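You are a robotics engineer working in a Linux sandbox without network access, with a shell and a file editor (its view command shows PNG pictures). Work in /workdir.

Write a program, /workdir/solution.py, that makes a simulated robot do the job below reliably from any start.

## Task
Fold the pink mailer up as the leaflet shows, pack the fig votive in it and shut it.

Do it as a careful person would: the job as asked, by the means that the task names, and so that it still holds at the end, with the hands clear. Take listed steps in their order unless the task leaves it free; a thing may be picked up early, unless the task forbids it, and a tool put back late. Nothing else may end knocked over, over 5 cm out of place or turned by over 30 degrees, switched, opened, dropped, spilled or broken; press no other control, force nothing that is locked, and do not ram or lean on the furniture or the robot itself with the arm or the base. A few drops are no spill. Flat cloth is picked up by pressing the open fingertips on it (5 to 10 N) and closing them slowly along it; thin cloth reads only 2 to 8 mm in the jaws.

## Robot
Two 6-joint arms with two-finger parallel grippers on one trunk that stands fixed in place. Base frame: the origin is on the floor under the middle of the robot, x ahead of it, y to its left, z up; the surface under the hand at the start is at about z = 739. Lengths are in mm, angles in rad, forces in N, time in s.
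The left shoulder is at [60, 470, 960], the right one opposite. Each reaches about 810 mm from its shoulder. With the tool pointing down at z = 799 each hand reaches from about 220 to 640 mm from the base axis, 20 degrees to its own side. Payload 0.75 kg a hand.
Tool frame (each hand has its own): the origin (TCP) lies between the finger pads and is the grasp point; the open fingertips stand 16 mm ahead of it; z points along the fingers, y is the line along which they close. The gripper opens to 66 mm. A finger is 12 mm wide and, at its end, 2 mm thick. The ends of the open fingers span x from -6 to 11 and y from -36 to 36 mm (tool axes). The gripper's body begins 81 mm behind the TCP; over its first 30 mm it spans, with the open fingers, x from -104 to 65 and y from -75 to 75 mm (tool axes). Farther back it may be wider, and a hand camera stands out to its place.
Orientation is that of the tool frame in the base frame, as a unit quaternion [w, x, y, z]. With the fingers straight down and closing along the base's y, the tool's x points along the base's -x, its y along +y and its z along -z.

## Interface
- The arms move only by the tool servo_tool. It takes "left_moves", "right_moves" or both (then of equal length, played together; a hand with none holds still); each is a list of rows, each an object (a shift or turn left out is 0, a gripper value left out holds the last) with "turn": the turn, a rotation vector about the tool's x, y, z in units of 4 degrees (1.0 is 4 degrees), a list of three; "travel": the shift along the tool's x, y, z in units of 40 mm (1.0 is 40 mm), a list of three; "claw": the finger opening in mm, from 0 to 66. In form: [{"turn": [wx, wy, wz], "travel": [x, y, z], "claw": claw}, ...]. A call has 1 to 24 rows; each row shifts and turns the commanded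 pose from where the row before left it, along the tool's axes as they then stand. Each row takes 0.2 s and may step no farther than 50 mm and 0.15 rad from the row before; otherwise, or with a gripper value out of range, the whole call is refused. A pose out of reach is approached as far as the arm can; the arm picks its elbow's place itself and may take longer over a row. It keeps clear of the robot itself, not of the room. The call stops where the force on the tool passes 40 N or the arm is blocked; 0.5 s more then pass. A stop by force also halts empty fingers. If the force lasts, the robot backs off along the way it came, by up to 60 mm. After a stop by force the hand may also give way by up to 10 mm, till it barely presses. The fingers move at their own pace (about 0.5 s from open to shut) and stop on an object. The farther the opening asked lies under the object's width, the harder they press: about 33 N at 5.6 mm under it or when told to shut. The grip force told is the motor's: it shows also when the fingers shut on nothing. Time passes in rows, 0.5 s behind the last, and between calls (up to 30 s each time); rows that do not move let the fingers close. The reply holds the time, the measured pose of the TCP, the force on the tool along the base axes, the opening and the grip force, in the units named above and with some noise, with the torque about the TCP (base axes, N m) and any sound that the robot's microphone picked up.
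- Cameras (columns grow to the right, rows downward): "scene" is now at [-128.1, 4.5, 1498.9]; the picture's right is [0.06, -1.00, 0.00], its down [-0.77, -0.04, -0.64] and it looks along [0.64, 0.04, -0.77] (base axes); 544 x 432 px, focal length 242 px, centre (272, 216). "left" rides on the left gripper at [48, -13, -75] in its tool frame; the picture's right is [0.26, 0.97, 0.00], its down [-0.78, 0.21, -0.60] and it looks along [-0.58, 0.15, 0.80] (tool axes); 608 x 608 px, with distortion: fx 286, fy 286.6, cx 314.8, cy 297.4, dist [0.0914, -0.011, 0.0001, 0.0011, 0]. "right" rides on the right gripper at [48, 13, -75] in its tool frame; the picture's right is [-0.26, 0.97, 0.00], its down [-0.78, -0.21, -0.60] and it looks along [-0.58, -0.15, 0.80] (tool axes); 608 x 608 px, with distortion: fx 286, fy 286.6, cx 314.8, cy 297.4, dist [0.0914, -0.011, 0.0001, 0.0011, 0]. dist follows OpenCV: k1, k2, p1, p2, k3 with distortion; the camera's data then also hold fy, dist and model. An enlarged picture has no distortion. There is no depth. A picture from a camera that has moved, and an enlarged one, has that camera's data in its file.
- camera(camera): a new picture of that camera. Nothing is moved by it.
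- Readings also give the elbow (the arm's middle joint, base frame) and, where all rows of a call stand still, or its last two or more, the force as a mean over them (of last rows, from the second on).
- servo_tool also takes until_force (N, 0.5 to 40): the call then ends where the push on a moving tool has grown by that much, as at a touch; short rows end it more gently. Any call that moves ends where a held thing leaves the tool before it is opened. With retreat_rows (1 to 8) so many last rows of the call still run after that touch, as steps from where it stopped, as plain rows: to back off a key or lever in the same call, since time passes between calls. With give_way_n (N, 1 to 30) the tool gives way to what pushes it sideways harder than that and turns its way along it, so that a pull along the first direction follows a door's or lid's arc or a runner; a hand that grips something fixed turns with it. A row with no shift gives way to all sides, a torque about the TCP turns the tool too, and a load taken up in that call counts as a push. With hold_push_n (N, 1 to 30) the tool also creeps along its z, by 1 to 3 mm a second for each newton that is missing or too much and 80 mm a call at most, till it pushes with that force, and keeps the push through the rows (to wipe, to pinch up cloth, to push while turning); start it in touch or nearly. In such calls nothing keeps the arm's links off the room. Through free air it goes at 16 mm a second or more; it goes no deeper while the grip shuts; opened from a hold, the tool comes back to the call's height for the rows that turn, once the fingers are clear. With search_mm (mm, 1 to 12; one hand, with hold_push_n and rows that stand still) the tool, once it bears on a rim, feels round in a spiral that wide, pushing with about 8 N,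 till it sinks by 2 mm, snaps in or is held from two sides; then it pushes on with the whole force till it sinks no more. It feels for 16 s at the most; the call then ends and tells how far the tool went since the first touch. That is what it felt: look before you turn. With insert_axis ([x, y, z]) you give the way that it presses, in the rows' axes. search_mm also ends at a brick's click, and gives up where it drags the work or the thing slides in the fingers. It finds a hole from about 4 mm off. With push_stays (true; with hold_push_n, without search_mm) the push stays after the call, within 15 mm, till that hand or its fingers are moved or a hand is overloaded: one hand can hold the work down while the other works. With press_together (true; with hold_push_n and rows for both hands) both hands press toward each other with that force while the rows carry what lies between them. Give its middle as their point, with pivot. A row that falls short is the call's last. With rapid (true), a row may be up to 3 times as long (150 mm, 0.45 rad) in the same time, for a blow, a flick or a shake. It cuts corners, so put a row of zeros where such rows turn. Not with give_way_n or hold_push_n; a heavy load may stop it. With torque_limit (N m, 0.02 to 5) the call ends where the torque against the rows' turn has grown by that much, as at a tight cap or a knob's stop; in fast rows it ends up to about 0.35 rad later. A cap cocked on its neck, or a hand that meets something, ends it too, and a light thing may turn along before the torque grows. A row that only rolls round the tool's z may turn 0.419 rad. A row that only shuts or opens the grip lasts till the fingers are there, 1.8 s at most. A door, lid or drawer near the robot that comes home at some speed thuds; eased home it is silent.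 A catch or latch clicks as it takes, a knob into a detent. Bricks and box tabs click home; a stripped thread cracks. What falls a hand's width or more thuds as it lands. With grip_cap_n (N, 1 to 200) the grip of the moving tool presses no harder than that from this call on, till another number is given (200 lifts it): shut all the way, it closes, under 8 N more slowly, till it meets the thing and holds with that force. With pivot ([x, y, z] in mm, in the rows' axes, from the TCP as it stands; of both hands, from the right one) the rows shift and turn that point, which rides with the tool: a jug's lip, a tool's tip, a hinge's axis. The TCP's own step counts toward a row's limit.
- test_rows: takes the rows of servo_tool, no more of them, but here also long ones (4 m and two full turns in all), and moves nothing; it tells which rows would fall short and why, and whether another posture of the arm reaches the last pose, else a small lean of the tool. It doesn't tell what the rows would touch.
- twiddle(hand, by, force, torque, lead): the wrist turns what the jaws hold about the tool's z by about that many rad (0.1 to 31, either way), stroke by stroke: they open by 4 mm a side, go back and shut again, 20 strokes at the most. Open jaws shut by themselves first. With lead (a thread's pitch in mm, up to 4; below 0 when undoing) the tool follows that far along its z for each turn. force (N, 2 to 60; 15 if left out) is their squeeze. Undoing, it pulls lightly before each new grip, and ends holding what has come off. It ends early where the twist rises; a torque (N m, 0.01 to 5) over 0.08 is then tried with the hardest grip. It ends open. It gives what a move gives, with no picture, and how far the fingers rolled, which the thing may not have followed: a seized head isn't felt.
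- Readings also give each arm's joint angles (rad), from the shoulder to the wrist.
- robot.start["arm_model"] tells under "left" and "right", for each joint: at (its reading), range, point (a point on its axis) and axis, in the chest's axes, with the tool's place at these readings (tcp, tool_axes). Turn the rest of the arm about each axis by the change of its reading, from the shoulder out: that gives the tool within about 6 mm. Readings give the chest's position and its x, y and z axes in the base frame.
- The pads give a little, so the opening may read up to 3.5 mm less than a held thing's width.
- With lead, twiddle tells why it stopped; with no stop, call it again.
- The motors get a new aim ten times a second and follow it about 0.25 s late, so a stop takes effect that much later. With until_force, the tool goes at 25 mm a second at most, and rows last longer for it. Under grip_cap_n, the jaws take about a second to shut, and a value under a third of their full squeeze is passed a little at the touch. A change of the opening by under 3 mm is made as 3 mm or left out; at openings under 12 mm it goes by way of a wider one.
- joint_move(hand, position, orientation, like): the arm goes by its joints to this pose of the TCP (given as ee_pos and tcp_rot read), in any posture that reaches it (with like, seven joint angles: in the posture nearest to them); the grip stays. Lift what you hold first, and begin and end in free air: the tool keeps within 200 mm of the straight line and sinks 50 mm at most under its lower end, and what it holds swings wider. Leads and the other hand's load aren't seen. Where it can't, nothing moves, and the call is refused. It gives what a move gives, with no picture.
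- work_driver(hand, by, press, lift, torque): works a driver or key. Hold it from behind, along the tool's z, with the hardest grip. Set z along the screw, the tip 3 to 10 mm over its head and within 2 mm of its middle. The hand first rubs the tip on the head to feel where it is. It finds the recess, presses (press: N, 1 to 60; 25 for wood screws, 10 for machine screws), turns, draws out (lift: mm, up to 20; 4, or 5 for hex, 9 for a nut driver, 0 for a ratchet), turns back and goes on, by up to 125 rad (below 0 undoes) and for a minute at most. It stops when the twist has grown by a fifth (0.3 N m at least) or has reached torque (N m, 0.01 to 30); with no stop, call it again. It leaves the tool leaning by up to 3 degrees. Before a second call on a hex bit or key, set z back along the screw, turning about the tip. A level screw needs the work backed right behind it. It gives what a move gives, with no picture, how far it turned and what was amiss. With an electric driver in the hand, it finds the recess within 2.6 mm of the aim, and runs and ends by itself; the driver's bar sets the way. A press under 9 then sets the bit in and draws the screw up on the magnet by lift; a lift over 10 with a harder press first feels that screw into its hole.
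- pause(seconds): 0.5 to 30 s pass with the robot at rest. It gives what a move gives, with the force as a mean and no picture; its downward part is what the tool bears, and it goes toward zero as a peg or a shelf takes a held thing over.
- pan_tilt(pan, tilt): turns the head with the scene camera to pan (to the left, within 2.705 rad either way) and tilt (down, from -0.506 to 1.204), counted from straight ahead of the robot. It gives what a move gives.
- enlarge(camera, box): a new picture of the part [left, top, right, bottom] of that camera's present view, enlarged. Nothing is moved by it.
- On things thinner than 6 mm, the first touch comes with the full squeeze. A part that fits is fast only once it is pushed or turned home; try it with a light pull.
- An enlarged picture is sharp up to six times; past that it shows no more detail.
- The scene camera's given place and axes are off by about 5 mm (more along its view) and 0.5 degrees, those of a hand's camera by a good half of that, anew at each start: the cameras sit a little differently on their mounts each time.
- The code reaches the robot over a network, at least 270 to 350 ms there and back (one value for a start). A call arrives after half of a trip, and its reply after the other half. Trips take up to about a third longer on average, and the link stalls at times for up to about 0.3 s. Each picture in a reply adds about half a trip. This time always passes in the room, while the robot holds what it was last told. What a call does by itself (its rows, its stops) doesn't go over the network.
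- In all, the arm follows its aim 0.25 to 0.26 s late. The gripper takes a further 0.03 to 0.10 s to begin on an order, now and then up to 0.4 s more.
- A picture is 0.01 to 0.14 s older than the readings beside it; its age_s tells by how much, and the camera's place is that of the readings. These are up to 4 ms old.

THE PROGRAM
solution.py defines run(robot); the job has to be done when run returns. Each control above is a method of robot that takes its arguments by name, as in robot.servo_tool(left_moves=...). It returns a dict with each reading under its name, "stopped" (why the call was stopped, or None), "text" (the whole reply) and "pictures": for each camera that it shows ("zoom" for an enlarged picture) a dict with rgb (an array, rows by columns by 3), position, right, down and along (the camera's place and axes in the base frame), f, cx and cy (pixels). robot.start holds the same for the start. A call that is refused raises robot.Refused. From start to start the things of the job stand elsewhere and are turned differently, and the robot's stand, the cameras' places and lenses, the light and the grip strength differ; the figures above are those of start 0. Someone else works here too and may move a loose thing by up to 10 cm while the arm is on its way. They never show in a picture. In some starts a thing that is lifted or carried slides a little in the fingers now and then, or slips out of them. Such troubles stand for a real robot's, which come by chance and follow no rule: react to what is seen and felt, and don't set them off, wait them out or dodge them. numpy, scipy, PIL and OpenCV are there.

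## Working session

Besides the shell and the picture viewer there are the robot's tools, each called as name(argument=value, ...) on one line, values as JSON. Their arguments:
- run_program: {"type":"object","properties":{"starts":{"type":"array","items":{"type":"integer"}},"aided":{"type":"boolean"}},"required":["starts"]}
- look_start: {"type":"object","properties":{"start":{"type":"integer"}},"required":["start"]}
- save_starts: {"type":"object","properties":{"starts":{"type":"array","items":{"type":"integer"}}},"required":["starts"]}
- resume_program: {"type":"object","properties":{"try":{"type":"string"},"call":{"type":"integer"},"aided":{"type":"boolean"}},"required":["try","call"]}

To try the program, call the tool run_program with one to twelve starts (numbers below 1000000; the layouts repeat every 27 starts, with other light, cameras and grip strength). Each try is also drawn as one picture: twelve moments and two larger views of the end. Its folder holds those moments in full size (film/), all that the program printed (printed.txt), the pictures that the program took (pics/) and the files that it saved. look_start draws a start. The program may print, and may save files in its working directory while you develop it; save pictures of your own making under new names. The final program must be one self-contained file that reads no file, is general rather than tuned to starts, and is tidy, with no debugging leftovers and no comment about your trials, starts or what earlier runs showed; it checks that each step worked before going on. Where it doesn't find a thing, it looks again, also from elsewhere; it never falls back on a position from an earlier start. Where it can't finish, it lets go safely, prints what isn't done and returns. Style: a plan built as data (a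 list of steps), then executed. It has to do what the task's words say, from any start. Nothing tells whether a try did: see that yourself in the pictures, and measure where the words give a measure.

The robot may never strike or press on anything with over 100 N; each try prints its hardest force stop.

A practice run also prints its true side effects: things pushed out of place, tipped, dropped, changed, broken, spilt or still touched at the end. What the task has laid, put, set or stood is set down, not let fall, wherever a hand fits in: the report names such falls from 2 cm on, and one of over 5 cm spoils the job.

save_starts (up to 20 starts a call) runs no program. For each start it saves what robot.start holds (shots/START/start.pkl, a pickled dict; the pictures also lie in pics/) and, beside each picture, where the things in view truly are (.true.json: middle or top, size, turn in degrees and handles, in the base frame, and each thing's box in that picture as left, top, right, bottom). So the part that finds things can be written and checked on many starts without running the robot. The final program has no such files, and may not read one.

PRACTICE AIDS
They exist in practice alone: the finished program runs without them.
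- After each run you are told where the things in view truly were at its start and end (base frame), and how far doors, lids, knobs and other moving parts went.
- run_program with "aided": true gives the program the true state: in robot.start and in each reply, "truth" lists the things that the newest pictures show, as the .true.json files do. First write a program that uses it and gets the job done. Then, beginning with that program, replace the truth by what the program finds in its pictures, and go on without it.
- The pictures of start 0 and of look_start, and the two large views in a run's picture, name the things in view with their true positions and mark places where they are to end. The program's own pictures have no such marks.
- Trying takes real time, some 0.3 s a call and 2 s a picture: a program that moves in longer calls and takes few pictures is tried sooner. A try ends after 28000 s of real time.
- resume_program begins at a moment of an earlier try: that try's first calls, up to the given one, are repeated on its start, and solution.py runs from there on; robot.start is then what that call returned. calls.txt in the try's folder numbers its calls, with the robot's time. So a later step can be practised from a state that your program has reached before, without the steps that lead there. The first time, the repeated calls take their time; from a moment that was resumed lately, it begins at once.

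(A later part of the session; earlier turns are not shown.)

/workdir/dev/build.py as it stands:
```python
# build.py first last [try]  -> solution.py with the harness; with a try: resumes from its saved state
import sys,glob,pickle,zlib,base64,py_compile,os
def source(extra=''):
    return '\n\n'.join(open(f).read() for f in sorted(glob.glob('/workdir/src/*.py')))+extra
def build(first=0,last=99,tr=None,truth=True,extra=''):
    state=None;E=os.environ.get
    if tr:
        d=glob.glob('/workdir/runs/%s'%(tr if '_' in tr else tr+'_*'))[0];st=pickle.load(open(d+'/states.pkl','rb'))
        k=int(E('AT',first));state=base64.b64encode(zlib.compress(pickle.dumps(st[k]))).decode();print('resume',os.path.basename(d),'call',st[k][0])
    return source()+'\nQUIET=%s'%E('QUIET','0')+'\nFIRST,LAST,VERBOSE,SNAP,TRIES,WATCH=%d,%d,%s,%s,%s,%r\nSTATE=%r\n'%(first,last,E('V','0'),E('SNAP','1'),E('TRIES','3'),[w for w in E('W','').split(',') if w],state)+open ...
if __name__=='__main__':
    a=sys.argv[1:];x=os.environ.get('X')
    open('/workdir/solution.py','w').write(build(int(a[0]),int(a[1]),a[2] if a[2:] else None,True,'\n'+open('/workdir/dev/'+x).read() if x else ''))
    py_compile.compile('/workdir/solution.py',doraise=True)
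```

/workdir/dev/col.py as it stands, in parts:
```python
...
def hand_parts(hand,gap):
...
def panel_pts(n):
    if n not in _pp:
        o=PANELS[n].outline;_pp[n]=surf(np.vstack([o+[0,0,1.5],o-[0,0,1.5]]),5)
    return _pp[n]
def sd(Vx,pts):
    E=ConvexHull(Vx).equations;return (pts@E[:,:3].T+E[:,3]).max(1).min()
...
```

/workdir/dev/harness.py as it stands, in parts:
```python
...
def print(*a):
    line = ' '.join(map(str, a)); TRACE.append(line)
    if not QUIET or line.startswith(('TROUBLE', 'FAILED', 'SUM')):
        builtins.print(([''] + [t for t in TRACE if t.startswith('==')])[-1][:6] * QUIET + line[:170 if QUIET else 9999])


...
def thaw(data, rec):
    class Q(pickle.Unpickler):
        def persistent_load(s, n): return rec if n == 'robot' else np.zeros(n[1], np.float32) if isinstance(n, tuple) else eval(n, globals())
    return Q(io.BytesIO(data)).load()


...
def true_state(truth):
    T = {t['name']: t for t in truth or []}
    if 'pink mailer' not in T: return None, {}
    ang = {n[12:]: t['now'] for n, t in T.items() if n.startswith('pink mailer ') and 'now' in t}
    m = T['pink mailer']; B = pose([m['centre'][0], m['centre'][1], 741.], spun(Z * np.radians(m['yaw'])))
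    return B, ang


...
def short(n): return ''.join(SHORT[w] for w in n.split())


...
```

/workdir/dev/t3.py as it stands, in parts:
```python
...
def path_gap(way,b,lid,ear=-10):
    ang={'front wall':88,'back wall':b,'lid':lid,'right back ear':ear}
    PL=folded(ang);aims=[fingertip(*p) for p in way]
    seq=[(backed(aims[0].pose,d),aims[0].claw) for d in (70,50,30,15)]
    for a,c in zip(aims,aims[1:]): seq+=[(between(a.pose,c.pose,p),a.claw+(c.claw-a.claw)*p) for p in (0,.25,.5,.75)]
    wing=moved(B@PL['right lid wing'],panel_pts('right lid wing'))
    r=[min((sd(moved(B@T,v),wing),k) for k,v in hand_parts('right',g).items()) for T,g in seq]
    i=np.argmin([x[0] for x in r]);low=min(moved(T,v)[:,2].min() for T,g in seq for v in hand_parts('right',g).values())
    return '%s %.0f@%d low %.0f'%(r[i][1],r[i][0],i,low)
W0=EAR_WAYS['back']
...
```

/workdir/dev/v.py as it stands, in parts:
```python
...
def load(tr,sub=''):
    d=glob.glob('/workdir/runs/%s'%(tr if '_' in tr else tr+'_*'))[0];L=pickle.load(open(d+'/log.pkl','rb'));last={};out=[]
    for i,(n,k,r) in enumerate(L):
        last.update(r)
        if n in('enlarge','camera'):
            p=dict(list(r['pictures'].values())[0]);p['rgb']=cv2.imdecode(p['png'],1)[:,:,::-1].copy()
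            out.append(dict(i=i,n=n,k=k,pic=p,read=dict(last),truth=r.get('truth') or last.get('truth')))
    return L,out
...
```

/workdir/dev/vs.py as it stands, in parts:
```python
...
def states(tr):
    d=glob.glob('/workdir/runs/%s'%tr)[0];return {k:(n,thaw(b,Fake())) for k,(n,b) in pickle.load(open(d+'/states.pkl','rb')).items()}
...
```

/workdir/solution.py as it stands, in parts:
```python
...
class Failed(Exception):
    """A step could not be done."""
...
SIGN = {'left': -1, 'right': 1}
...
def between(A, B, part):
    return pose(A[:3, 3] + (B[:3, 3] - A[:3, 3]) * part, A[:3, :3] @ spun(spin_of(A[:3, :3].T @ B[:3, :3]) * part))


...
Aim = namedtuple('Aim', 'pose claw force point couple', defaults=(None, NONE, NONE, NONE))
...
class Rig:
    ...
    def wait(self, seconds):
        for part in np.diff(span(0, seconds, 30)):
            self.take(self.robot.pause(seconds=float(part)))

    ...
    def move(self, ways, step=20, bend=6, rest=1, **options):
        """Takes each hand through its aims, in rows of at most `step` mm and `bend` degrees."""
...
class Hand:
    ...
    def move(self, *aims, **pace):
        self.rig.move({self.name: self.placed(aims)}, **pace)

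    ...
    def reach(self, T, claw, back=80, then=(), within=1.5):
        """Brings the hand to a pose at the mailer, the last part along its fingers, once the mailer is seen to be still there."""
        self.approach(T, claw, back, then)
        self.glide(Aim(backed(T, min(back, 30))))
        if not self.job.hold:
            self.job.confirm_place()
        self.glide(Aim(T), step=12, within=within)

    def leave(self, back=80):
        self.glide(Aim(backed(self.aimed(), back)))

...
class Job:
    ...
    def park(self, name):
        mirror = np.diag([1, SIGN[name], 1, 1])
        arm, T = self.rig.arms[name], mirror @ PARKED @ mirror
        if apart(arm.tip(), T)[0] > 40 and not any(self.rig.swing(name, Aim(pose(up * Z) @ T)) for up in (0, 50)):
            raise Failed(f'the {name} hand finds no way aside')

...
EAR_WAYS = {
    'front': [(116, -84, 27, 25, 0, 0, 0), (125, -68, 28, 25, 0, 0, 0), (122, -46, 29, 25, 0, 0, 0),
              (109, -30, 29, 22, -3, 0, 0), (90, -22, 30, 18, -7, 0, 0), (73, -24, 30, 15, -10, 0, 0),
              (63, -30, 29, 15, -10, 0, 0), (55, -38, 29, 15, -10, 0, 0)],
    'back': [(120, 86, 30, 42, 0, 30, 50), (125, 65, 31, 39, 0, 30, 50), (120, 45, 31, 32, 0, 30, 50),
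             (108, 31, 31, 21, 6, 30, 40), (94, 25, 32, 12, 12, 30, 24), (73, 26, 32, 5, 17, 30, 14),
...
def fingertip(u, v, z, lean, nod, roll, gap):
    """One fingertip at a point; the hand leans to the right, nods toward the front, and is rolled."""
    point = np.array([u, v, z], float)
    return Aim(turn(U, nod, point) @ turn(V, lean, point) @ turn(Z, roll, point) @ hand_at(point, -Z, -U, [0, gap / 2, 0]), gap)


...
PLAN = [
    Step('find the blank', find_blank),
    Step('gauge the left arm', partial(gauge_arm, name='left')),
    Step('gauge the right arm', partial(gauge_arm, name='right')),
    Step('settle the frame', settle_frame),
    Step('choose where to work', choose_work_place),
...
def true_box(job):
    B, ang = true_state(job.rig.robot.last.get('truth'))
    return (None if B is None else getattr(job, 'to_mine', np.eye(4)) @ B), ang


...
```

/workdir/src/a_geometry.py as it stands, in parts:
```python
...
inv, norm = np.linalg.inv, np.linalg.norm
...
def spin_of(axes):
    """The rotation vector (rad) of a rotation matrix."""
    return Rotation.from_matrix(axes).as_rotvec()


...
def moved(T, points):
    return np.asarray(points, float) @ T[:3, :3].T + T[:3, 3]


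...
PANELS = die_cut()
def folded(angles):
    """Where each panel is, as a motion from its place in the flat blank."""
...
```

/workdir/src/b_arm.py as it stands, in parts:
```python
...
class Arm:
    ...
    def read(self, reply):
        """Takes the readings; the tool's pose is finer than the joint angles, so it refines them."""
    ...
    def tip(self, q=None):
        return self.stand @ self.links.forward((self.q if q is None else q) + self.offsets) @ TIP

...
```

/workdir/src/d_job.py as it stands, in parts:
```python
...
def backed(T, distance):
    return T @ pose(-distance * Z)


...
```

run_program(starts=[141,146,144], aided=true)

```text
start 141: the program ran to its end; ended at 595 s after 244 calls; force stops 1, the hardest at 40 N; side effects: vt board was pushed out of place; vt mailer front is still touched; vt mailer right back ear is still touched; picture: runs/080_start141/film.png
truly, at the start (base frame, mm): pink mailer middle [322.0, 124.0, 742.0], turned -45.0 degrees; fig votive middle [544.0, -112.0, 767.0], turned -53.0 degrees; pink mailer inside top [325.0, 127.0, 744.0], turned -45.0 degrees; pink mailer back wall middle [383.0, 185.0, 743.0], turned to 0.2 degrees (shut 90.0, open 0.0); grey silicone mat middle [411.0, 195.0, 741.0], turned -135.0 degrees; pink mailer lid middle [442.0, 244.0, 743.0], turned to 0.1 degrees (shut 90.0, open 0.0); pink mailer left back ear middle [304.0, 261.0, 743.0], turned to -0.0 degrees (shut 90.0, open 0.0); pink mailer left lid wing middle [373.0, 315.0, 743.0], turned to 0.0 degrees (shut 90.0, open 0.0); pink mailer right back ear middle [459.0, 106.0, 743.0], turned to -0.0 degrees (shut 90.0, open 0.0); pink mailer right lid wing middle [513.0, 175.0, 743.0], turned to 0.0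 degrees (shut 90.0, open 0.0); pink mailer tuck flap middle [499.0, 301.0, 744.0], turned to -0.0 degrees (shut 90.0, open 0.0); pink mailer left outer wall middle [238.0, 207.0, 742.0], turned to -0.0 degrees (shut 90.0, open 0.0); pink mailer right outer wall middle [405.0, 40.0, 742.0], turned to -0.0 degrees (shut 90.0, open 0.0); pink mailer left wall top middle [215.0, 230.0, 742.0], turned to -0.0 degrees (shut 90.0, open 0.0); pink mailer right wall top middle [428.0, 17.0, 742.0], turned to -0.0 degrees (shut 90.0, open 0.0); pink mailer front wall middle [261.0, 63.0, 742.0], turned to 0.0 degrees (shut 90.0, open 0.0)
truly, at the end (base frame, mm): pink mailer middle [366.0, 37.0, 743.0], turned -76.0 degrees; fig votive middle [603.0, -99.0, 767.0], turned -61.0 degrees; pink mailer inside top [370.0, 38.0, 745.0], turned -76.0 degrees; pink mailer right back ear middle [426.0, -54.0, 771.0], turned to 43.7 degrees (shut 90.0, open 0.0); pink mailer right outer wall middle [394.0, -78.0, 743.0], turned to -2.7 degrees (shut 90.0, open 0.0); pink mailer right wall top middle [402.0, -110.0, 742.0], turned to 2.5 degrees (shut 90.0, open 0.0); pink mailer front wall middle [312.0, 24.0, 772.0], turned to 92.8 degrees (shut 90.0, open 0.0); pink mailer left front ear middle [285.0, 130.0, 770.0], turned to -0.8 degrees (shut 90.0, open 0.0); pink mailer right inner wall middle [410.0, -141.0, 743.0], turned to 0.7 degrees (shut 90.0, open 0.0); pink mailer right front ear middle [338.0, -83.0, 772.0], turned to -1.1 degrees (shut 90.0, open 0.0); pink mailer right lid wing middle [460.0, -40.0, 854.0], turned to -0.4 degrees (shut 90.0, open 0.0); pink mailer left outer wall middle [337.0, 151.0, 742.0], turned to 1.0 degrees (shut 90.0, open 0.0); pink mailer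 left wall top middle [329.0, 183.0, 743.0], turned to 1.3 degrees (shut 90.0, open 0.0); pink mailer back wall middle [418.0, 50.0, 773.0], turned to 95.8 degrees (shut 90.0, open 0.0); pink mailer left back ear middle [394.0, 157.0, 770.0], turned to -6.4 degrees (shut 90.0, open 0.0); cedar votive middle [527.0, -138.0, 767.0], turned -81.0 degrees
truly, parts that move: pink mailer back wall turns from 90 (shut) to 0 (open) degrees: 0.2 at the start, -3.3 to 144 on the way, 95.8 at the end; pink mailer lid turns from 90 (shut) to 0 (open) degrees: 0.1 at the start, -51.9 to 11 on the way, -28.5 at the end; pink mailer left back ear turns from 90 (shut) to 0 (open) degrees: -0 at the start, -6.4 to 1.3 on the way, -6.4 at the end; pink mailer left lid wing turns from 90 (shut) to 0 (open) degrees: 0 at the start, 0 to 1.4 on the way, 1.4 at the end; pink mailer right back ear turns from 90 (shut) to 0 (open) degrees: -0 at the start, -17.7 to 43.8 on the way, 43.7 at the end; pink mailer right lid wing turns from 90 (shut) to 0 (open) degrees: 0 at the start, -0.4 to 0.9 on the way, -0.4 at the end; pink mailer tuck flap turns from 90 (shut) to 0 (open) degrees: -0 at the start, -0.7 to -0 on the way, -0.7 at the end; pink mailer left outer wall turns from 90 (shut) to 0 (open) degrees: -0 at the start, -0 to 2.6 on the way, 1 at the end
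== 8 fTROUBLE stopped in row 21 (right hand): the force on the tool passed its limit at 40 N (the readings are from after the stop); the commanded pose is now the measured one 
== 8 fFAILED stopped in row 21 (right hand): the force on the tool passed its limit at 40 N (the readings are from after the stop); the commanded pose is now the measured one
== 8 fSUM f=93 b=96 lid=-28 tuck=-1 Llidw=1 Lo=1 Lt=1 Li=1 Rlidw=-0 Ro=-3 Rt=3 Ri=1

start 146: the program ran to its end; ended at 572 s after 237 calls; force stops 0; side effects: vt mailer front is still touched; picture: runs/080_start146/film.png
truly, at the start (base frame, mm): pink mailer middle [357.0, 159.0, 742.0], turned -45.0 degrees; fig votive middle [577.0, -18.0, 768.0], turned -37.0 degrees; pink mailer inside top [360.0, 162.0, 744.0], turned -45.0 degrees; pink mailer left back ear middle [339.0, 297.0, 743.0], turned to -0.0 degrees (shut 90.0, open 0.0); pink mailer left outer wall middle [274.0, 243.0, 742.0], turned to -0.0 degrees (shut 90.0, open 0.0); pink mailer back wall middle [418.0, 220.0, 743.0], turned to 0.2 degrees (shut 90.0, open 0.0); pink mailer left wall top middle [250.0, 266.0, 742.0], turned to -0.0 degrees (shut 90.0, open 0.0); pink mailer left inner wall middle [228.0, 289.0, 742.0], turned to -0.0 degrees (shut 90.0, open 0.0); grey silicone mat middle [446.0, 231.0, 741.0], turned -135.0 degrees; pink mailer left lid wing middle [408.0, 350.0, 743.0], turned to 0.0 degrees (shut 90.0, open 0.0); pink mailer left front ear middle [220.0, 177.0, 742.0], turned to 0.0 degrees (shut 90.0, open 0.0); pink mailer lid middle [478.0, 280.0, 743.0], turned to 0.1 degrees (shut 90.0, open 0.0); pink mailer front wall middle [296.0, 99.0, 742.0], turned to 0.0 degrees (shut 90.0, open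 0.0); pink mailer right back ear middle [495.0, 141.0, 743.0], turned to -0.0 degrees (shut 90.0, open 0.0); pink mailer right outer wall middle [441.0, 76.0, 742.0], turned to -0.0 degrees (shut 90.0, open 0.0); pink mailer tuck flap middle [535.0, 337.0, 744.0], turned to -0.0 degrees (shut 90.0, open 0.0)
truly, at the end (base frame, mm): pink mailer middle [387.0, 55.0, 742.0], turned -89.0 degrees; fig votive middle [593.0, -12.0, 768.0], turned -37.0 degrees; pink mailer inside top [391.0, 55.0, 744.0], turned -89.0 degrees; pink mailer front wall middle [329.0, 53.0, 771.0], turned to 87.5 degrees (shut 90.0, open 0.0); pink mailer left front ear middle [326.0, 163.0, 770.0], turned to -0.8 degrees (shut 90.0, open 0.0); pink mailer left outer wall middle [384.0, 173.0, 743.0], turned to 0.9 degrees (shut 90.0, open 0.0); pink mailer left wall top middle [383.0, 205.0, 743.0], turned to 1.3 degrees (shut 90.0, open 0.0); pink mailer back wall middle [452.0, 56.0, 771.0], turned to 72.7 degrees (shut 90.0, open 0.0); pink mailer left back ear middle [451.0, 166.0, 768.0], turned to -5.5 degrees (shut 90.0, open 0.0); pink mailer left inner wall middle [382.0, 238.0, 745.0], turned to 1.3 degrees (shut 90.0, open 0.0); pink mailer right front ear middle [331.0, -57.0, 770.0], turned to -1.1 degrees (shut 90.0, open 0.0); pink mailer right back ear middle [430.0, -30.0, 776.0], turned to 88.2 degrees (shut 90.0, open 0.0); grey silicone mat middle [446.0, 230.0, 741.0], turned -135.0 degrees; pink mailer left lid wing middle [496.0, 156.0, 840.0], turned to 1.3 degrees (shut 90.0, open 0.0); pink mailer lid middle [498.0, 58.0, 839.0], turned to -26.0 degrees (shut 90.0, open 0.0); pink mailer right outer wall middle [390.0, -63.0, 742.0], turned to -0.1 degrees (shut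 90.0, open 0.0)
truly, parts that move: pink mailer left back ear turns from 90 (shut) to 0 (open) degrees: -0 at the start, -16.7 to 1.2 on the way, -5.5 at the end; pink mailer left outer wall turns from 90 (shut) to 0 (open) degrees: -0 at the start, -0 to 2.6 on the way, 0.9 at the end; pink mailer back wall turns from 90 (shut) to 0 (open) degrees: 0.2 at the start, -2.5 to 143.6 on the way, 72.7 at the end; pink mailer left wall top turns from 90 (shut) to 0 (open) degrees: -0 at the start, -0 to 12.2 on the way, 1.3 at the end; pink mailer left inner wall turns from 90 (shut) to 0 (open) degrees: -0 at the start, -0 to 10.9 on the way, 1.3 at the end; pink mailer left lid wing turns from 90 (shut) to 0 (open) degrees: 0 at the start, 0 to 1.4 on the way, 1.3 at the end; pink mailer left front ear turns from 90 (shut) to 0 (open) degrees: 0 at the start, -11.2 to 0 on the way, -0.8 at the end; pink mailer lid turns from 90 (shut) to 0 (open) degrees: 0.1 at the start, -51.1 to 14.4 on the way, -26 at the end
== 8 fSUM f=88 b=73 lid=-26 tuck=-0 Llidw=1 Lo=1 Lt=1 Li=1 Rlidw=0 Ro=-0 Rt=0 Ri=0

start 144: the program ran to its end; ended at 627 s after 259 calls; force stops 0; side effects: vt mailer front is still touched; picture: runs/080_start144/film.png
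truly, at the start (base frame, mm): pink mailer middle [357.0, 88.0, 742.0], turned -45.0 degrees; fig votive middle [577.0, -89.0, 768.0], turned -37.0 degrees; pink mailer inside top [360.0, 91.0, 744.0], turned -45.0 degrees; pink mailer left outer wall middle [274.0, 172.0, 742.0], turned to -0.0 degrees (shut 90.0, open 0.0); pink mailer left back ear middle [339.0, 226.0, 743.0], turned to -0.0 degrees (shut 90.0, open 0.0); pink mailer left wall top middle [250.0, 195.0, 742.0], turned to -0.0 degrees (shut 90.0, open 0.0); pink mailer back wall middle [418.0, 149.0, 743.0], turned to 0.2 degrees (shut 90.0, open 0.0); pink mailer left inner wall middle [228.0, 218.0, 742.0], turned to -0.0 degrees (shut 90.0, open 0.0); pink mailer left front ear middle [220.0, 106.0, 742.0], turned to 0.0 degrees (shut 90.0, open 0.0); grey silicone mat middle [446.0, 160.0, 741.0], turned -135.0 degrees; pink mailer front wall middle [296.0, 28.0, 742.0], turned to 0.0 degrees (shut 90.0, open 0.0); pink mailer left lid wing middle [408.0, 279.0, 743.0], turned to 0.0 degrees (shut 90.0, open 0.0); pink mailer lid middle [478.0, 209.0, 743.0], turned to 0.1 degrees (shut 90.0, open 0.0); pink mailer right back ear middle [495.0, 71.0, 743.0], turned to -0.0 degrees (shut 90.0, open 0.0); pink mailer right outer wall middle [441.0, 5.0, 742.0], turned to -0.0 degrees (shut 90.0, open 0.0); pink mailer right front ear middle [375.0, -49.0, 742.0], turned to 0.0 degrees (shut 90.0, open 0.0)
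truly, at the end (base frame, mm): pink mailer middle [371.0, 6.0, 742.0], turned -87.0 degrees; fig votive middle [579.0, -89.0, 768.0], turned -37.0 degrees; pink mailer inside top [375.0, 6.0, 744.0], turned -87.0 degrees; pink mailer left front ear middle [308.0, 113.0, 770.0], turned to -0.9 degrees (shut 90.0, open 0.0); pink mailer front wall middle [313.0, 4.0, 771.0], turned to 88.0 degrees (shut 90.0, open 0.0); pink mailer left outer wall middle [365.0, 124.0, 743.0], turned to 0.8 degrees (shut 90.0, open 0.0); pink mailer left wall top middle [364.0, 157.0, 743.0], turned to 1.2 degrees (shut 90.0, open 0.0); pink mailer back wall middle [436.0, 9.0, 771.0], turned to 72.9 degrees (shut 90.0, open 0.0); pink mailer left back ear middle [434.0, 119.0, 768.0], turned to -9.2 degrees (shut 90.0, open 0.0); pink mailer left inner wall middle [362.0, 189.0, 745.0], turned to 1.3 degrees (shut 90.0, open 0.0); pink mailer right front ear middle [317.0, -106.0, 770.0], turned to -1.1 degrees (shut 90.0, open 0.0); grey silicone mat middle [446.0, 160.0, 741.0], turned -135.0 degrees; pink mailer right back ear middle [416.0, -81.0, 776.0], turned to 80.9 degrees (shut 90.0, open 0.0); pink mailer left lid wing middle [480.0, 110.0, 838.0], turned to 1.0 degrees (shut 90.0, open 0.0); pink mailer right outer wall middle [376.0, -112.0, 742.0], turned to 0.2 degrees (shut 90.0, open 0.0); pink mailer lid middle [484.0, 11.0, 837.0], turned to -29.2 degrees (shut 90.0, open 0.0)
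truly, parts that move: pink mailer left outer wall turns from 90 (shut) to 0 (open) degrees: -0 at the start, -0 to 2.6 on the way, 0.8 at the end; pink mailer left back ear turns from 90 (shut) to 0 (open) degrees: -0 at the start, -21.2 to 1.4 on the way, -9.2 at the end; pink mailer left wall top turns from 90 (shut) to 0 (open) degrees: -0 at the start, -0 to 12.1 on the way, 1.2 at the end; pink mailer back wall turns from 90 (shut) to 0 (open) degrees: 0.2 at the start, -2.1 to 145.3 on the way, 72.9 at the end; pink mailer left inner wall turns from 90 (shut) to 0 (open) degrees: -0 at the start, -0 to 10.7 on the way, 1.3 at the end; pink mailer left front ear turns from 90 (shut) to 0 (open) degrees: 0 at the start, -10.8 to 0 on the way, -0.9 at the end; pink mailer front wall turns from 90 (shut) to 0 (open) degrees: 0 at the start, 0 to 141.6 on the way, 88 at the end; pink mailer left lid wing turns from 90 (shut) to 0 (open) degrees: 0 at the start, 0 to 1 on the way, 1 at the end
== 8 fSUM f=88 b=73 lid=-29 tuck=-0 Llidw=1 Lo=1 Lt=1 Li=1 Rlidw=-0 Ro=0 Rt=1 Ri=1
```

```bash
cd /workdir; for n in 141 146 144; do echo == $n; sed -n '/== 7/,$p' runs/080_start$n/trace.txt | cut -c1-230; done; cat > dev/calls.py <<'E'
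# calls.py run first last hand: per call, the tip in the true box frame and what moved
import sys
from v import *
tr,a,b,h=sys.argv[1],int(sys.argv[2]),int(sys.argv[3]),sys.argv[4]
L,_=load(tr);d=glob.glob('/workdir/runs/%s'%tr)[0];st=pickle.load(open(d+'/states.pkl','rb'));k=max(k for k in st if st[k][0]<=a)
job=thaw(st[k][1],None);last={};old={}
for i,(n,k,r) in enumerate(L):
    last.update(r)
    if not a<=i<=b: continue
    arm=job.rig.arms[h];arm.read(last);B,ang=true_state(last['truth']);Bm=job.to_mine@B;T=inv(Bm)@arm.tip();s=''
    for t in last['truth']:
        if 'votive' in t['name'] or 'board' in t['name']:
            if norm(np.array(t['centre'])-old.get(t['name'],np.zeros(3)))>1.5: s+=' %s%s'%(t['name'][:3],moved(inv(B),t['centre']).round().astype(int).tolist());old[t['name']]=np.array(t['centre'])
    for p,x in ang.items():
        if p in PANELS and abs(x-old.get(p,0))>3: s+=' %s=%.0f'%(short(p),x);old[p]=x
    print(i,n[:5],len(k.get(h+'_moves',[])),'box',B[:2,3].round(),round(np.degrees(spin_of(B[:3,:3])[2])),'tip',T[:3,3].round(),'z',T[:3,2].round(2),'q',arm.q.round(2),'F',(B[:3,:3].T@arm.force).round(),s)
E
cd dev; python calls.py 080_start141 232 244 right
```

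```text
== 141
== 7 raise the back wall (194, 441s)
  heeled box -16,0,67 1/26 f=88 Lo=3 Lt=12 Li=11 Rfe=-1 |l -44,-58,73 e0,-1,0 r0,0,0 F-2,-6,3 g2 
  there box -16,1,67 1/26 |l -43,-57,73 e0,1,0 r0,0,0 F-1,-3,2 g2 |r 31,190,80 e1,0,-1 r0,0,0 F6,-2,4 g60 
  bent box -4,0,0 0/0 f=71 b=140 lid=-47 Lo=0 Rbe=-6 |l -27,-62,18 e-5,0,-1 r0,0,1 F-3,6,-4 g2 |r 44,10,113 e-3,4,4 r0,-1,0 F14,-3,19 g3 
  free box 0,1,1 0/0 f=92 b=81 lid=-30 Lbe=-6 Lt=1 |l -23,-55,20 e-1,1,0 r0,0,0 F-6,-7,2 g2 |r 46,95,124 e-1,1,-1 r0,0,0 F6,-2,4 g50 
  seen 524 0.98 err -1,1,0 Lbe+6 lid+5 Rbe+6
  end box 1,-1,1 0/0 Li=1 
== 8 fold the right back ear (226, 556s)
  seen 631 0.97 err 0,1,0 Lbe+6
  seen 502 0.96 err 0,1,0 Lbe+6 Rbe+6
  holds box 2,-1,1 -1/0 fig 130,196,26/1 f=88 b=79 |l -44,-58,31 e1,0,0 r0,0,0 F-6,-4,5 g2 
  seen 416 0.91 err -1,2,0 Lbe+6 Rbe+6
   [244 stop: row 21 (right hand): the force on the tool passed its limit at 4]
TROUBLE stopped in row 21 (right hand): the force on the tool passed its limit at 40 N (the readings are from after the stop); the commanded pose is now the measured one ['fold_ear:1209', 'move:650', 'move:387']
  TROUBLE stopped in row 21 (right hand): the force on the tool passed its limit at 40 N (the readings are from after the stop); the commanded pose is now the measured one box -21,15,1 15/1 fig 111,254,26/0 f=93 b=96 Rbe=44 Ro=-3 
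FAILED stopped in row 21 (right hand): the force on the tool passed its limit at 40 N (the readings are from after the stop); the commanded pose is now the measured one
SUM f=93 b=96 lid=-28 tuck=-1 Llidw=1 Lo=1 Lt=1 Li=1 Rlidw=-0 Ro=-3 Rt=3 Ri=1
== 146
== 7 raise the back wall (185, 412s)
  heeled box -17,-1,65 1/26 f=88 Lo=3 Lt=12 Li=11 Rfe=-1 |l -43,-58,72 e0,-1,-1 r0,0,0 F-2,-6,2 g2 
  there box -17,1,65 1/26 |l -43,-57,73 e1,0,-1 r0,0,0 F-1,-3,1 g2 |r 30,189,81 e0,-1,0 r0,0,0 F6,-3,4 g60 
  bent box -6,-1,0 0/0 f=71 b=139 lid=-46 Lbe=-5 Lo=0 Rbe=-5 |l -27,-62,18 e-5,0,0 r0,1,0 F-1,6,-3 g2 |r 45,9,115 e-2,3,6 r1,0,0 F9,-3,18 g2 
  free box -2,1,1 0/0 f=92 b=80 lid=-28 Lt=1 |l -24,-55,19 e-2,1,0 r0,0,0 F-4,-5,3 g2 |r 47,96,125 e0,2,0 r0,0,0 F0,0,-1 g50 
  seen 474 0.97 err -1,2,0 Lbe+6 Rbe+6
  end box 1,-2,1 0/0 Li=1 
== 8 fold the right back ear (215, 525s)
  seen 595 0.97 err -1,1,1 Lbe+6
  seen 473 0.96 err -1,2,0 Lbe+6 Rbe+6
  holds box 0,1,0 0/0 f=88 b=79 Rbe=-3 |l -44,-58,31 e1,0,0 r0,0,0 F-2,1,6 g2 
  seen 390 0.96 err 0,1,0 Lbe+6
  held box -1,1,0 2/0 fig 67,207,27/0 b=76 lid=-26 Rbe=153 |l -44,-58,31 e1,1,-1 r0,0,1 F-2,0,8 g2 |r 56,40,28 e0,0,1 r0,0,0 F7,-5,2 g14 
  seen 397 0.95 err -1,1,-1 Lbe+6
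  end box 1,-1,0 1/0 b=73 Rbe=88 
SUM f=88 b=73 lid=-26 tuck=-0 Llidw=1 Lo=1 Lt=1 Li=1 Rlidw=0 Ro=-0 Rt=0 Ri=0
== 144
== 7 raise the back wall (205, 463s)
  heeled box -18,0,65 1/25 f=88 Lfe=-1 Lo=3 Lt=11 Li=10 Rfe=-1 |l -44,-58,73 e-1,0,0 r0,0,0 F2,2,-4 g2 
  there box -18,1,67 1/25 |l -43,-56,76 e0,1,2 r0,0,0 F1,0,-4 g2 |r 31,191,81 e1,1,0 r0,0,0 F7,-5,2 g60 
  bent box -4,0,0 -1/0 f=71 b=140 lid=-47 Lbe=-6 Lo=0 Rbe=-6 |l -26,-61,19 e-4,1,1 r0,0,0 F0,5,-1 g2 |r 44,9,113 e-3,3,4 r0,0,0 F5,-3,19 g2 
  free box -1,0,1 -1/0 f=91 b=82 lid=-29 Lbe=-9 Lt=1 Rbe=-9 |l -23,-56,20 e-1,0,1 r0,0,0 F-5,-5,1 g2 |r 47,96,124 e0,2,-1 r0,0,0 F5,-3,4 g50 
  seen 458 0.97 err 0,1,1 Lbe+9 Rbe+9
  end box 0,-1,1 -1/0 Li=1 
== 8 fold the right back ear (236, 578s)
  seen 593 0.94 err 0,1,0 Lbe+9
  seen 465 0.94 err 0,1,0 Lbe+9 Rbe+9
  holds box 0,0,0 0/0 f=88 b=79 |l -44,-58,32 e1,0,0 r0,0,0 F-2,1,9 g2 
  seen 389 0.94 err -1,1,0 Lbe+9 Rbe+9
  held box -6,4,0 4/0 fig 91,212,27/0 Rbe=141 |l -46,-57,31 e-2,2,0 r-1,0,1 F-4,-1,10 g2 |r 56,40,27 e0,0,0 r0,0,0 F5,-4,2 g14 
  seen 394 0.97 err -1,1,0 Lbe+9
  end box 1,-1,0 0/0 b=73 Rbe=81 
SUM f=88 b=73 lid=-29 tuck=-0 Llidw=1 Lo=1 Lt=1 Li=1 Rlidw=-0 Ro=0 Rt=1 Ri=1
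232 joint 0 box [357. 115.] -106 tip [484. 122. 284.] z [-0.12  0.08 -0.99] q [ 0.29 -0.31  1.98 -0.    1.32 -0.77] F [-2.  3. -1.]  fig[167, 244, 26] f=85 Lbe=-6 b=80 lid=-29
233 servo 0 box [357. 115.] -106 tip [484. 122. 284.] z [-0.12  0.08 -0.99] q [ 0.29 -0.32  1.98 -0.    1.32 -0.77] F [-2.  2. -1.]  Rbe=-6
234 enlar 0 box [357. 115.] -106 tip [484. 122. 284.] z [-0.12  0.08 -0.99] q [ 0.29 -0.32  1.98 -0.    1.32 -0.77] F [-2.  2. -1.] 
235 servo 0 box [357. 115.] -106 tip [484. 122. 284.] z [-0.13  0.08 -0.99] q [ 0.29 -0.32  1.98 -0.    1.32 -0.77] F [-1.  2. -0.] 
236 servo 0 box [357. 115.] -106 tip [484. 122. 284.] z [-0.13  0.08 -0.99] q [ 0.29 -0.32  1.98 -0.    1.32 -0.77] F [-2.  2. -2.] 
237 servo 0 box [358. 115.] -106 tip [485. 121. 285.] z [-0.13  0.08 -0.99] q [ 0.29 -0.32  1.98 -0.    1.32 -0.77] F [-1.  2. -0.] 
238 servo 0 box [350.  16.] -91 tip [401.  -2. 285.] z [-0.1   0.12 -0.99] q [ 0.29 -0.32  1.98 -0.    1.32 -0.77] F [-0.  2. -1.] 
239 servo 0 box [349.  15.] -91 tip [400.  -1. 285.] z [-0.1   0.12 -0.99] q [ 0.29 -0.32  1.98 -0.    1.32 -0.77] F [-1.  2. -1.]  f=88
240 enlar 0 box [349.  15.] -91 tip [400.  -1. 285.] z [-0.1   0.12 -0.99] q [ 0.29 -0.32  1.98 -0.    1.32 -0.77] F [-1.  2. -1.] 
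241 joint 0 box [349.  15.] -91 tip [175.  66.  71.] z [-0.66 -0.01 -0.75] q [0.46 0.48 1.96 1.09 0.68 0.55] F [ 4. -5.  3.]  ced[178, 131, 26]
242 servo 3 box [349.  15.] -91 tip [149.  66.  44.] z [-0.67 -0.   -0.74] q [0.52 0.58 1.91 1.18 0.63 0.5 ] F [ 4. -5.  4.] 
243 servo 4 box [349.  15.] -91 tip [128.  67.  20.] z [-0.67 -0.01 -0.74] q [0.56 0.66 1.85 1.23 0.6  0.48] F [ 4. -5.  4.]  vot[131, 196, 4]
244 servo 21 box [366.  37.] -76 tip [124.  25.  31.] z [ 0.06  0.35 -0.94] q [ 0.96  0.7   1.52 -0.5   0.71  2.35] F [ 0. -1.  3.]  fig[189, 197, 26] ced[209, 114, 26] Rbe=44 f=93 b=96
```

```bash
cd /workdir; grep -A4 "    'back': \[" runs/074_start109/solution.py; grep -n "def raise_back_wall" runs/074_start109/solution.py; for d in runs/074_* runs/075* runs/076* runs/077*; do echo $d $(sed -n '/== 8/,/== 9/p' $d/trace.txt | grep -E "holds|held|end" | cut -d'|' -f1 | sed 's/fig [^ ]*//' | tr '\n' ';'); done | cut -c1-220
cat > dev/x_ear.py <<'E'
def fold_ear(job, side, wall, seconds=3):
    hand = job.hand(side)
    aims = [fingertip(*place) for place in EAR_WAYS[wall]]
    hand.reach(aims[0].pose, aims[0].claw, back=70, then=[aim.pose for aim in aims], within=3)
    for a, b in zip(aims, aims[1:]):
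        for p in (0.5, 1):
            hand.move(Aim(between(a.pose, b.pose, p), a.claw + (b.claw - a.claw) * p), step=8, bend=4, rest=0)
            B, ang = true_box(job); T = inv(B) @ hand.arm.tip(); d = inv(job.box) @ B
            builtins.print('tip', moved(T, [0, SIGN[side] * hand.arm.gap / 2, 0]).round(), 'b %.0f e %.0f o %.0f w %.0f' % tuple(ang[n] for n in ('back wall', f'{side} back ear', f'{side} outer wall', f'{side} lid wing')),
                  'box', d[:2, 3].round(), round(np.degrees(spin_of(d[:3, :3])[2])), 'F', (B[:3, :3].T @ hand.arm.force).round())
            if norm(d[:2, 3]) > 8: raise Failed('stuck')
    job.rig.wait(seconds)
    hand.move(*aims[-2:2:-1], step=6, bend=4)
    hand.leave(70)
    job.park(side)
PLAN[8] = PLAN[8]._replace(action=partial(fold_ear, side='right', wall='back'))
PLAN[10] = PLAN[10]._replace(action=partial(fold_ear, side='left', wall='back'))
E
X=x_ear.py QUIET=1 SNAP=0 TRIES=1 python dev/build.py 8 8 080_start141
```

```text
    'back': [(119, 86, 26, 30, 0, 30, 50), (125, 65, 28, 30, 0, 30, 50), (120, 45, 30, 30, 0, 30, 50),
             (108, 31, 31, 21, 6, 30, 40), (94, 25, 32, 12, 12, 30, 24), (73, 26, 32, 5, 17, 30, 14),
             (61, 35, 31, 5, 20, 30, 14), (53, 46, 30, 5, 20, 30, 14)],
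}

1066:def raise_back_wall(job, bend=144, lid_back=55, seconds=50):
runs/074_start109 holds box 2,-1,0 -1/0 f=87 ; held box 0,-1,0 0/0 b=72 lid=-24 Rbe=153 ; end box 1,-1,0 0/0 Rbe=88 ;
runs/074_start110 holds box 2,2,0 0/0 f=88 b=79 ; held box 1,-2,0 0/0 b=72 Rbe=156 ; end box 1,-2,0 1/0 Rbe=90 ;
runs/074_start111 holds box 2,0,0 0/0 f=87 b=79 ; held box -1,1,0 1/0 b=76 Rbe=151 ; end box 2,0,0 0/0 b=73 Rbe=87 ;
runs/074_start112 holds box 2,1,0 0/0 f=87 b=79 ; held box 1,-1,0 0/0 b=70 Rbe=156 ; end box 0,-1,0 0/0 Rbe=90 ;
runs/074_start114 holds box 2,-1,0 0/0 f=88 b=77 ; held box 1,-1,0 0/0 b=71 Rbe=153 Rlidw=-6 ; end box 0,-2,0 0/0 Rbe=88 ;
runs/074_start115 holds box 0,1,0 0/0 f=88 b=78 ; held box -4,3,0 3/0 Rbe=148 ; end box 1,-1,0 1/0 b=73 Rbe=85 ;
runs/074_start116 holds box -1,0,0 -1/0 f=88 b=78 ; held box -6,5,0 5/0 b=81 lid=-17 Rbe=18 Rlidw=9 ; holds box 1,-1,0 -1/0 ; held box 1,-1,0 0/0 b=72 Rbe=154 ; end box 0,-1,0 0/0 Rbe=89 ;
runs/074_start117 holds box 0,0,0 0/0 f=88 b=79 ; held box 0,-1,0 0/0 b=73 Rbe=154 ; end box 1,-1,0 0/0 Rbe=89 ;
runs/075_start116 holds box 2,0,0 -1/0 f=87 ; held box 0,-1,0 0/0 b=73 Rbe=153 ; end box 1,-1,0 0/0 Rbe=88 ;
runs/076_start116
runs/077_start117 end box 1,-1,0 0/0 f=88 b=69 Rbe=90 ;
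resume 080_start141 call 226
```

resume_program(try="080_start141", call=226, aided=true)

```text
start 141: the program ran to its end; ended at 605 s after 32 calls; force stops 0; side effects: vt mailer front is still touched; vt mailer lid is still touched; vt mailer right back ear is still touched; vt mailer right dust is still touched; vt mailer left dust is still touched; picture: runs/081_start141/film.png
truly, at the start (base frame, mm): pink mailer middle [322.0, 124.0, 742.0], turned -45.0 degrees; fig votive middle [544.0, -112.0, 767.0], turned -53.0 degrees; pink mailer inside top [325.0, 127.0, 744.0], turned -45.0 degrees; pink mailer back wall middle [383.0, 185.0, 743.0], turned to 0.2 degrees (shut 90.0, open 0.0); grey silicone mat middle [411.0, 195.0, 741.0], turned -135.0 degrees; pink mailer lid middle [442.0, 244.0, 743.0], turned to 0.1 degrees (shut 90.0, open 0.0); pink mailer left back ear middle [304.0, 261.0, 743.0], turned to -0.0 degrees (shut 90.0, open 0.0); pink mailer left lid wing middle [373.0, 315.0, 743.0], turned to 0.0 degrees (shut 90.0, open 0.0); pink mailer right back ear middle [459.0, 106.0, 743.0], turned to -0.0 degrees (shut 90.0, open 0.0); pink mailer right lid wing middle [513.0, 175.0, 743.0], turned to 0.0 degrees (shut 90.0, open 0.0); pink mailer tuck flap middle [499.0, 301.0, 744.0], turned to -0.0 degrees (shut 90.0, open 0.0); pink mailer left outer wall middle [238.0, 207.0, 742.0], turned to -0.0 degrees (shut 90.0, open 0.0); pink mailer right outer wall middle [405.0, 40.0, 742.0], turned to -0.0 degrees (shut 90.0, open 0.0); pink mailer left wall top middle [215.0, 230.0, 742.0], turned to -0.0 degrees (shut 90.0, open 0.0); pink mailer right wall top middle [428.0, 17.0, 742.0], turned to -0.0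 degrees (shut 90.0, open 0.0); pink mailer front wall middle [261.0, 63.0, 742.0], turned to 0.0 degrees (shut 90.0, open 0.0)
truly, at the end (base frame, mm): pink mailer middle [358.0, 22.0, 747.0], turned -86.0 degrees; fig votive middle [561.0, -111.0, 767.0], turned -53.0 degrees; pink mailer inside top [362.0, 22.0, 749.0], turned -86.0 degrees; pink mailer right back ear middle [413.0, -82.0, 780.0], turned to -9.1 degrees (shut 90.0, open 0.0); pink mailer front wall middle [300.0, 19.0, 776.0], turned to 87.5 degrees (shut 90.0, open 0.0); pink mailer left front ear middle [292.0, 128.0, 769.0], turned to -0.5 degrees (shut 90.0, open 0.0); pink mailer right outer wall middle [367.0, -96.0, 752.0], turned to -1.8 degrees (shut 90.0, open 0.0); pink mailer right lid wing middle [405.0, -38.0, 861.0], turned to -112.0 degrees (shut 90.0, open 0.0); pink mailer right wall top middle [369.0, -128.0, 753.0], turned to 0.8 degrees (shut 90.0, open 0.0); pink mailer left outer wall middle [349.0, 139.0, 742.0], turned to 2.8 degrees (shut 90.0, open 0.0); pink mailer right inner wall middle [372.0, -161.0, 755.0], turned to 1.1 degrees (shut 90.0, open 0.0); pink mailer right front ear middle [308.0, -90.0, 781.0], turned to -1.1 degrees (shut 90.0, open 0.0); pink mailer back wall middle [401.0, 27.0, 774.0], turned to 117.0 degrees (shut 90.0, open 0.0); pink mailer left lid wing middle [373.0, 127.0, 850.0], turned to -2.3 degrees (shut 90.0, open 0.0); pink mailer lid middle [380.0, 29.0, 854.0], turned to -19.8 degrees (shut 90.0, open 0.0); pink mailer left back ear middle [395.0, 136.0, 768.0], turned to -6.4 degrees (shut 90.0, open 0.0)
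truly, parts that move: pink mailer back wall turns from 90 (shut) to 0 (open) degrees: 0.2 at the start, -3.3 to 144 on the way, 117 at the end; pink mailer lid turns from 90 (shut) to 0 (open) degrees: 0.1 at the start, -51.9 to 11 on the way, -19.8 at the end; pink mailer left back ear turns from 90 (shut) to 0 (open) degrees: -0 at the start, -6.4 to 1.3 on the way, -6.4 at the end; pink mailer left lid wing turns from 90 (shut) to 0 (open) degrees: 0 at the start, -3.3 to 1.4 on the way, -2.3 at the end; pink mailer right back ear turns from 90 (shut) to 0 (open) degrees: -0 at the start, -17.7 to 21.7 on the way, -9.1 at the end; pink mailer right lid wing turns from 90 (shut) to 0 (open) degrees: 0 at the start, -117.6 to 0.9 on the way, -112 at the end; pink mailer tuck flap turns from 90 (shut) to 0 (open) degrees: -0 at the start, -0.7 to -0 on the way, -0.7 at the end; pink mailer left outer wall turns from 90 (shut) to 0 (open) degrees: -0 at the start, -0 to 2.8 on the way, 2.8 at the end
tip [121.  77.  32.] b 79 e -6 o 0 w 1 box [ 1. -1.] 0 F [-3.  6. -5.]
tip [124.  67.  33.] b 81 e 2 o 0 w 1 box [ 1. -1.] 0 F [-3.  7. -4.]
tip [123.  59.  32.] b 84 e 9 o 0 w 1 box [ 1. -1.] 0 F [-3.  6. -6.]
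tip [121.  49.  31.] b 93 e 16 o 0 w 1 box [ 1. -1.] 0 F [-1.  5. -4.]
tip [117.  44.  32.] b 98 e 22 o -1 w 1 box [ 1. -1.] 0 F [ 4.  2. -3.]
tip [120.  39.  33.] b 104 e 21 o -4 w -5 box [0. 1.] 2 F [12.  2. -3.]
tip [118.  36.  32.] b 117 e 20 o -9 w -23 box [-1.  2.] 3 F [20. -1.  6.]
tip [98. 45. 31.] b 121 e 7 o -3 w -84 box [ 5. -6.] -2 F [12.  0.  1.]
tip [91. 46. 30.] b 122 e -2 o -2 w -118 box [ 4. -6.] -2 F [ 9.  3. -2.]
tip [93. 48. 38.] b 119 e -9 o -2 w -115 box [ 0. -1.] 1 F [26.  2.  4.]
tip [93. 51. 40.] b 118 e -7 o -2 w -112 box [-2.  1.] 3 F [32.  2.  7.]
tip [94. 55. 42.] b 117 e -10 o -3 w -112 box [-4.  3.] 4 F [33. -3. 10.]
tip [94. 55. 42.] b 117 e -9 o -2 w -112 box [-7.  7.] 5 F [35. -3.  9.]
== 8 fTROUBLE stuck []
== 8 fFAILED stuck
== 8 fSUM f=88 b=117 lid=-20 tuck=-1 Llidw=-2 Lo=3 Lt=1 Li=1 Rlidw=-112 Ro=-2 Rt=1 Ri=1
```

```bash
cd /workdir/dev; python calls.py 080_start146 186 237 right | awk '/fig|ced|ros|vot/' | sed 's/ z \[[^]]*\] q \[[^]]*\]//' | cut -c1-200; cat t2.py | head -20; python - <<'E'
import json
for n in (2,6,7,9):
    for c in ('scene','right','left'):
        for t in json.load(open(f'/workdir/shots/{n}/pics/000_{c}.true.json'))['things']:
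            if 'board' in t['name']: print(n,t)
E
```

```text
186 joint 0 box [360. 162.] -46 tip [ 380. -385.  277.] F [-0. -0. -0.]  fig[281, 30, 27] f=85
194 joint 0 box [364. 135.] -105 tip [145. 165. 139.] F [ 5. -4.  2.]  ced[172, 212, 26]
195 servo 6 box [365. 135.] -105 tip [ 75. 182.  97.] F [ 7. -3.  4.]  vot[100, 245, 5]
196 servo 4 box [365. 135.] -105 tip [ 50. 187.  81.] F [ 6. -4.  4.]  ros[21, 293, 27]
232 servo 21 box [387.  55.] -88 tip [58. 37. 28.] F [10. -8.  2.]  fig[74, 204, 27] Rbe=153 b=77
234 servo 14 box [387.  55.] -88 tip [119.  10.  26.] F [-5.  5. -5.]  ced[139, 149, 26] Rbe=88 b=73
from v import *
exec(open('col.py').read())
B=pose([0,0,741.])
def wing_gap(way,b,lid,ear=-10):
    ang={'front wall':88,'back wall':b,'lid':lid,'right back ear':ear}
    PL=folded(ang);aims=[fingertip(*p) for p in way]
    seq=[(backed(aims[0].pose,d),aims[0].claw) for d in (70,50,30,15)]+[(a.pose,a.claw) for a in aims[:3]]
    out=[]
    wing=moved(B@PL['right lid wing'],panel_pts('right lid wing'));E=moved(B@PL['right back ear'],panel_pts('right back ear'))
    for T,g in seq:
        H={k:moved(B@T,v) for k,v in hand_parts('right',g).items()}
        d,k=min((sd(v,wing),k) for k,v in H.items())
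        out.append('%s%.0f/e%.0f'%(k[:1]+k[-2:],d,min(sd(v,E) for v in H.values())))
    return ' '.join(out)
if __name__=='__main__':
  for b,lid in [(80,-30),(78,-24),(78,-17),(82,-17),(70,-17),(84,-10)]: print(b,lid,wing_gap(EAR_WAYS['back'],b,lid))
  T=fingertip(*EAR_WAYS['back'][0]);print(T.pose.round(2));
  for k,v in hand_parts('right',50).items(): p=moved(T.pose,v);print(k,p.min(0).round(),p.max(0).round())
  for b,lid in [(80,-30),(78,-17)]:
    print(moved(folded({'back wall':b,'lid':lid})['right lid wing'],PANELS['right lid wing'].outline).round().tolist())
```

```bash
cd /workdir/dev; python - <<'E'
from v import *
for tr in ('080_start146','080_start144','081_start141'):
    L,_=load(tr);old={};print(tr)
    for i,(n,k,r) in enumerate(L):
        for t in r.get('truth') or []:
            if 'votive' in t['name'] or 'board' in t['name']:
                c=np.array(t['centre'])
                if norm(c-old.get(t['name'],np.zeros(3)))>1.5: print(' ',i,n,t['name'],c,t.get('size'),t['yaw'],true_state(r['truth'])[0][:2,3] if true_state(r['truth'])[0] is not None else '');old[t['name']]=c
E
cat > t6.py <<'E'
from t2 import *
def report(way):
    aims=[fingertip(*p) for p in way]
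    seq=[(backed(aims[0].pose,d),aims[0].claw) for d in (70,50,30,15)]
    for a,c in zip(aims,aims[1:]): seq+=[(between(a.pose,c.pose,p),a.claw+(c.claw-a.claw)*p) for p in (0,.5)]
    out=[]
    for b,lid in [(80,-30),(88,-30),(78,-15),(72,-28)]:
        PL=folded({'front wall':88,'back wall':b,'lid':lid});wing=np.vstack([moved(B@PL[n],panel_pts(n)) for n in('right lid wing','lid')])
        r=[min((sd(moved(B@T,v),wing),k) for k,v in hand_parts('right',g).items()) for T,g in seq]
        i=np.argmin([x[0] for x in r]);out.append('%s %.0f@%d'%(r[i][1],r[i][0],i))
    low={k:min(moved(T,hand_parts('right',g)[k])[:,2].min() for T,g in seq) for k in('fing-1','fing+1','dummy','rail')}
    vmax={k:max(moved(T,hand_parts('right',g)[k])[:,1].max() for T,g in seq) for k in('fing+1',)}
    print(out,{k:round(v) for k,v in low.items()},{k:round(v) for k,v in vmax.items()})
W0=EAR_WAYS['back'];report(W0)
for lean,nod,roll,gap in [(30,0,30,50),(34,0,15,50),(34,0,0,50),(38,0,10,50),(36,-5,20,50),(36,0,20,36),(34,4,10,50),(30,0,0,50)]:
    print(lean,nod,roll,gap,end=' ');report([(124,82,19,lean,nod,roll,gap),(130,64,17,lean,nod,roll,gap),(127,42,17,lean-4,nod,roll,gap),(115,26,21,21,6,(roll+30)/2,40),(96,20,28,12,12,30,24)]+W0[5:])
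E
python t6.py
```

```text
080_start146
  0 start fig votive [577. -18. 768.] [52.0, 52.0, 35.0] -37.0 [357. 159.]
  67 joint_move cedar votive [524. -86. 767.] [52.0, 52.0, 35.0] -57.0 [357. 159.]
  67 joint_move votive board [576. -25. 746.] [100.0, 270.0, 9.0] -45.0 [357. 159.]
  74 joint_move rose votive [643.  39. 768.] [52.0, 52.0, 35.0] -50.0 [357. 159.]
  232 servo_tool fig votive [593. -12. 768.] [52.0, 52.0, 35.0] -37.0 [387.  55.]
  234 servo_tool cedar votive [541. -79. 767.] [52.0, 52.0, 35.0] -57.0 [387.  55.]
080_start144
  0 start fig votive [577. -89. 768.] [52.0, 52.0, 35.0] -37.0 [357.  88.]
  2 joint_move cedar votive [ 524. -156.  767.] [52.0, 52.0, 35.0] -57.0 [357.  88.]
  60 joint_move votive board [576. -95. 746.] [100.0, 270.0, 9.0] -45.0 [357.  88.]
  81 joint_move rose votive [643. -32. 768.] [52.0, 52.0, 35.0] -50.0 [357.  88.]
  254 servo_tool fig votive [579. -89. 768.] [52.0, 52.0, 35.0] -37.0 [372.   9.]
081_start141
  0 start fig votive [ 545. -113.  767.] [52.0, 52.0, 35.0] -53.0 [357. 115.]
  16 joint_move cedar votive [ 477. -165.  767.] [52.0, 52.0, 35.0] -72.0 [350.  14.]
  18 servo_tool votive board [ 543. -119.  745.] [100.0, 270.0, 9.0] -60.0 [350.  14.]
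  24 servo_tool fig votive [ 551. -113.  767.] [52.0, 52.0, 35.0] -52.0 [352.  15.]
  24 servo_tool cedar votive [ 482. -163.  767.] [52.0, 52.0, 35.0] -72.0 [352.  15.]
  25 servo_tool fig votive [ 556. -112.  767.] [52.0, 52.0, 35.0] -53.0 [353.  16.]
  31 servo_tool fig votive [ 560. -111.  767.] [52.0, 52.0, 35.0] -53.0 [354.  19.]
['fing+1 12@4', 'fing+1 9@17', 'fing+1 15@5', 'fing+1 13@4'] {'fing-1': 10, 'fing+1': 27, 'dummy': 31, 'rail': 55} {'fing+1': 128}Traceback (most recent call last):
  File "/workdir/dev/t6.py", line 16, in <module>
    print(lean,nod,roll,gap,end=' ');report([(124,82,19,lean,nod,roll,gap),(130,64,17,lean,nod,roll,gap),(127,42,17,lean-4,nod,roll,gap),(115,26,21,21,6,(roll+30)/2,40),(96,20,28,12,12,30,24)]+W0[5:])
    ~~~~~^^^^^^^^^^^^^^^^^^^^^^^^^^^
TypeError: print() got an unexpected keyword argument 'end'
```

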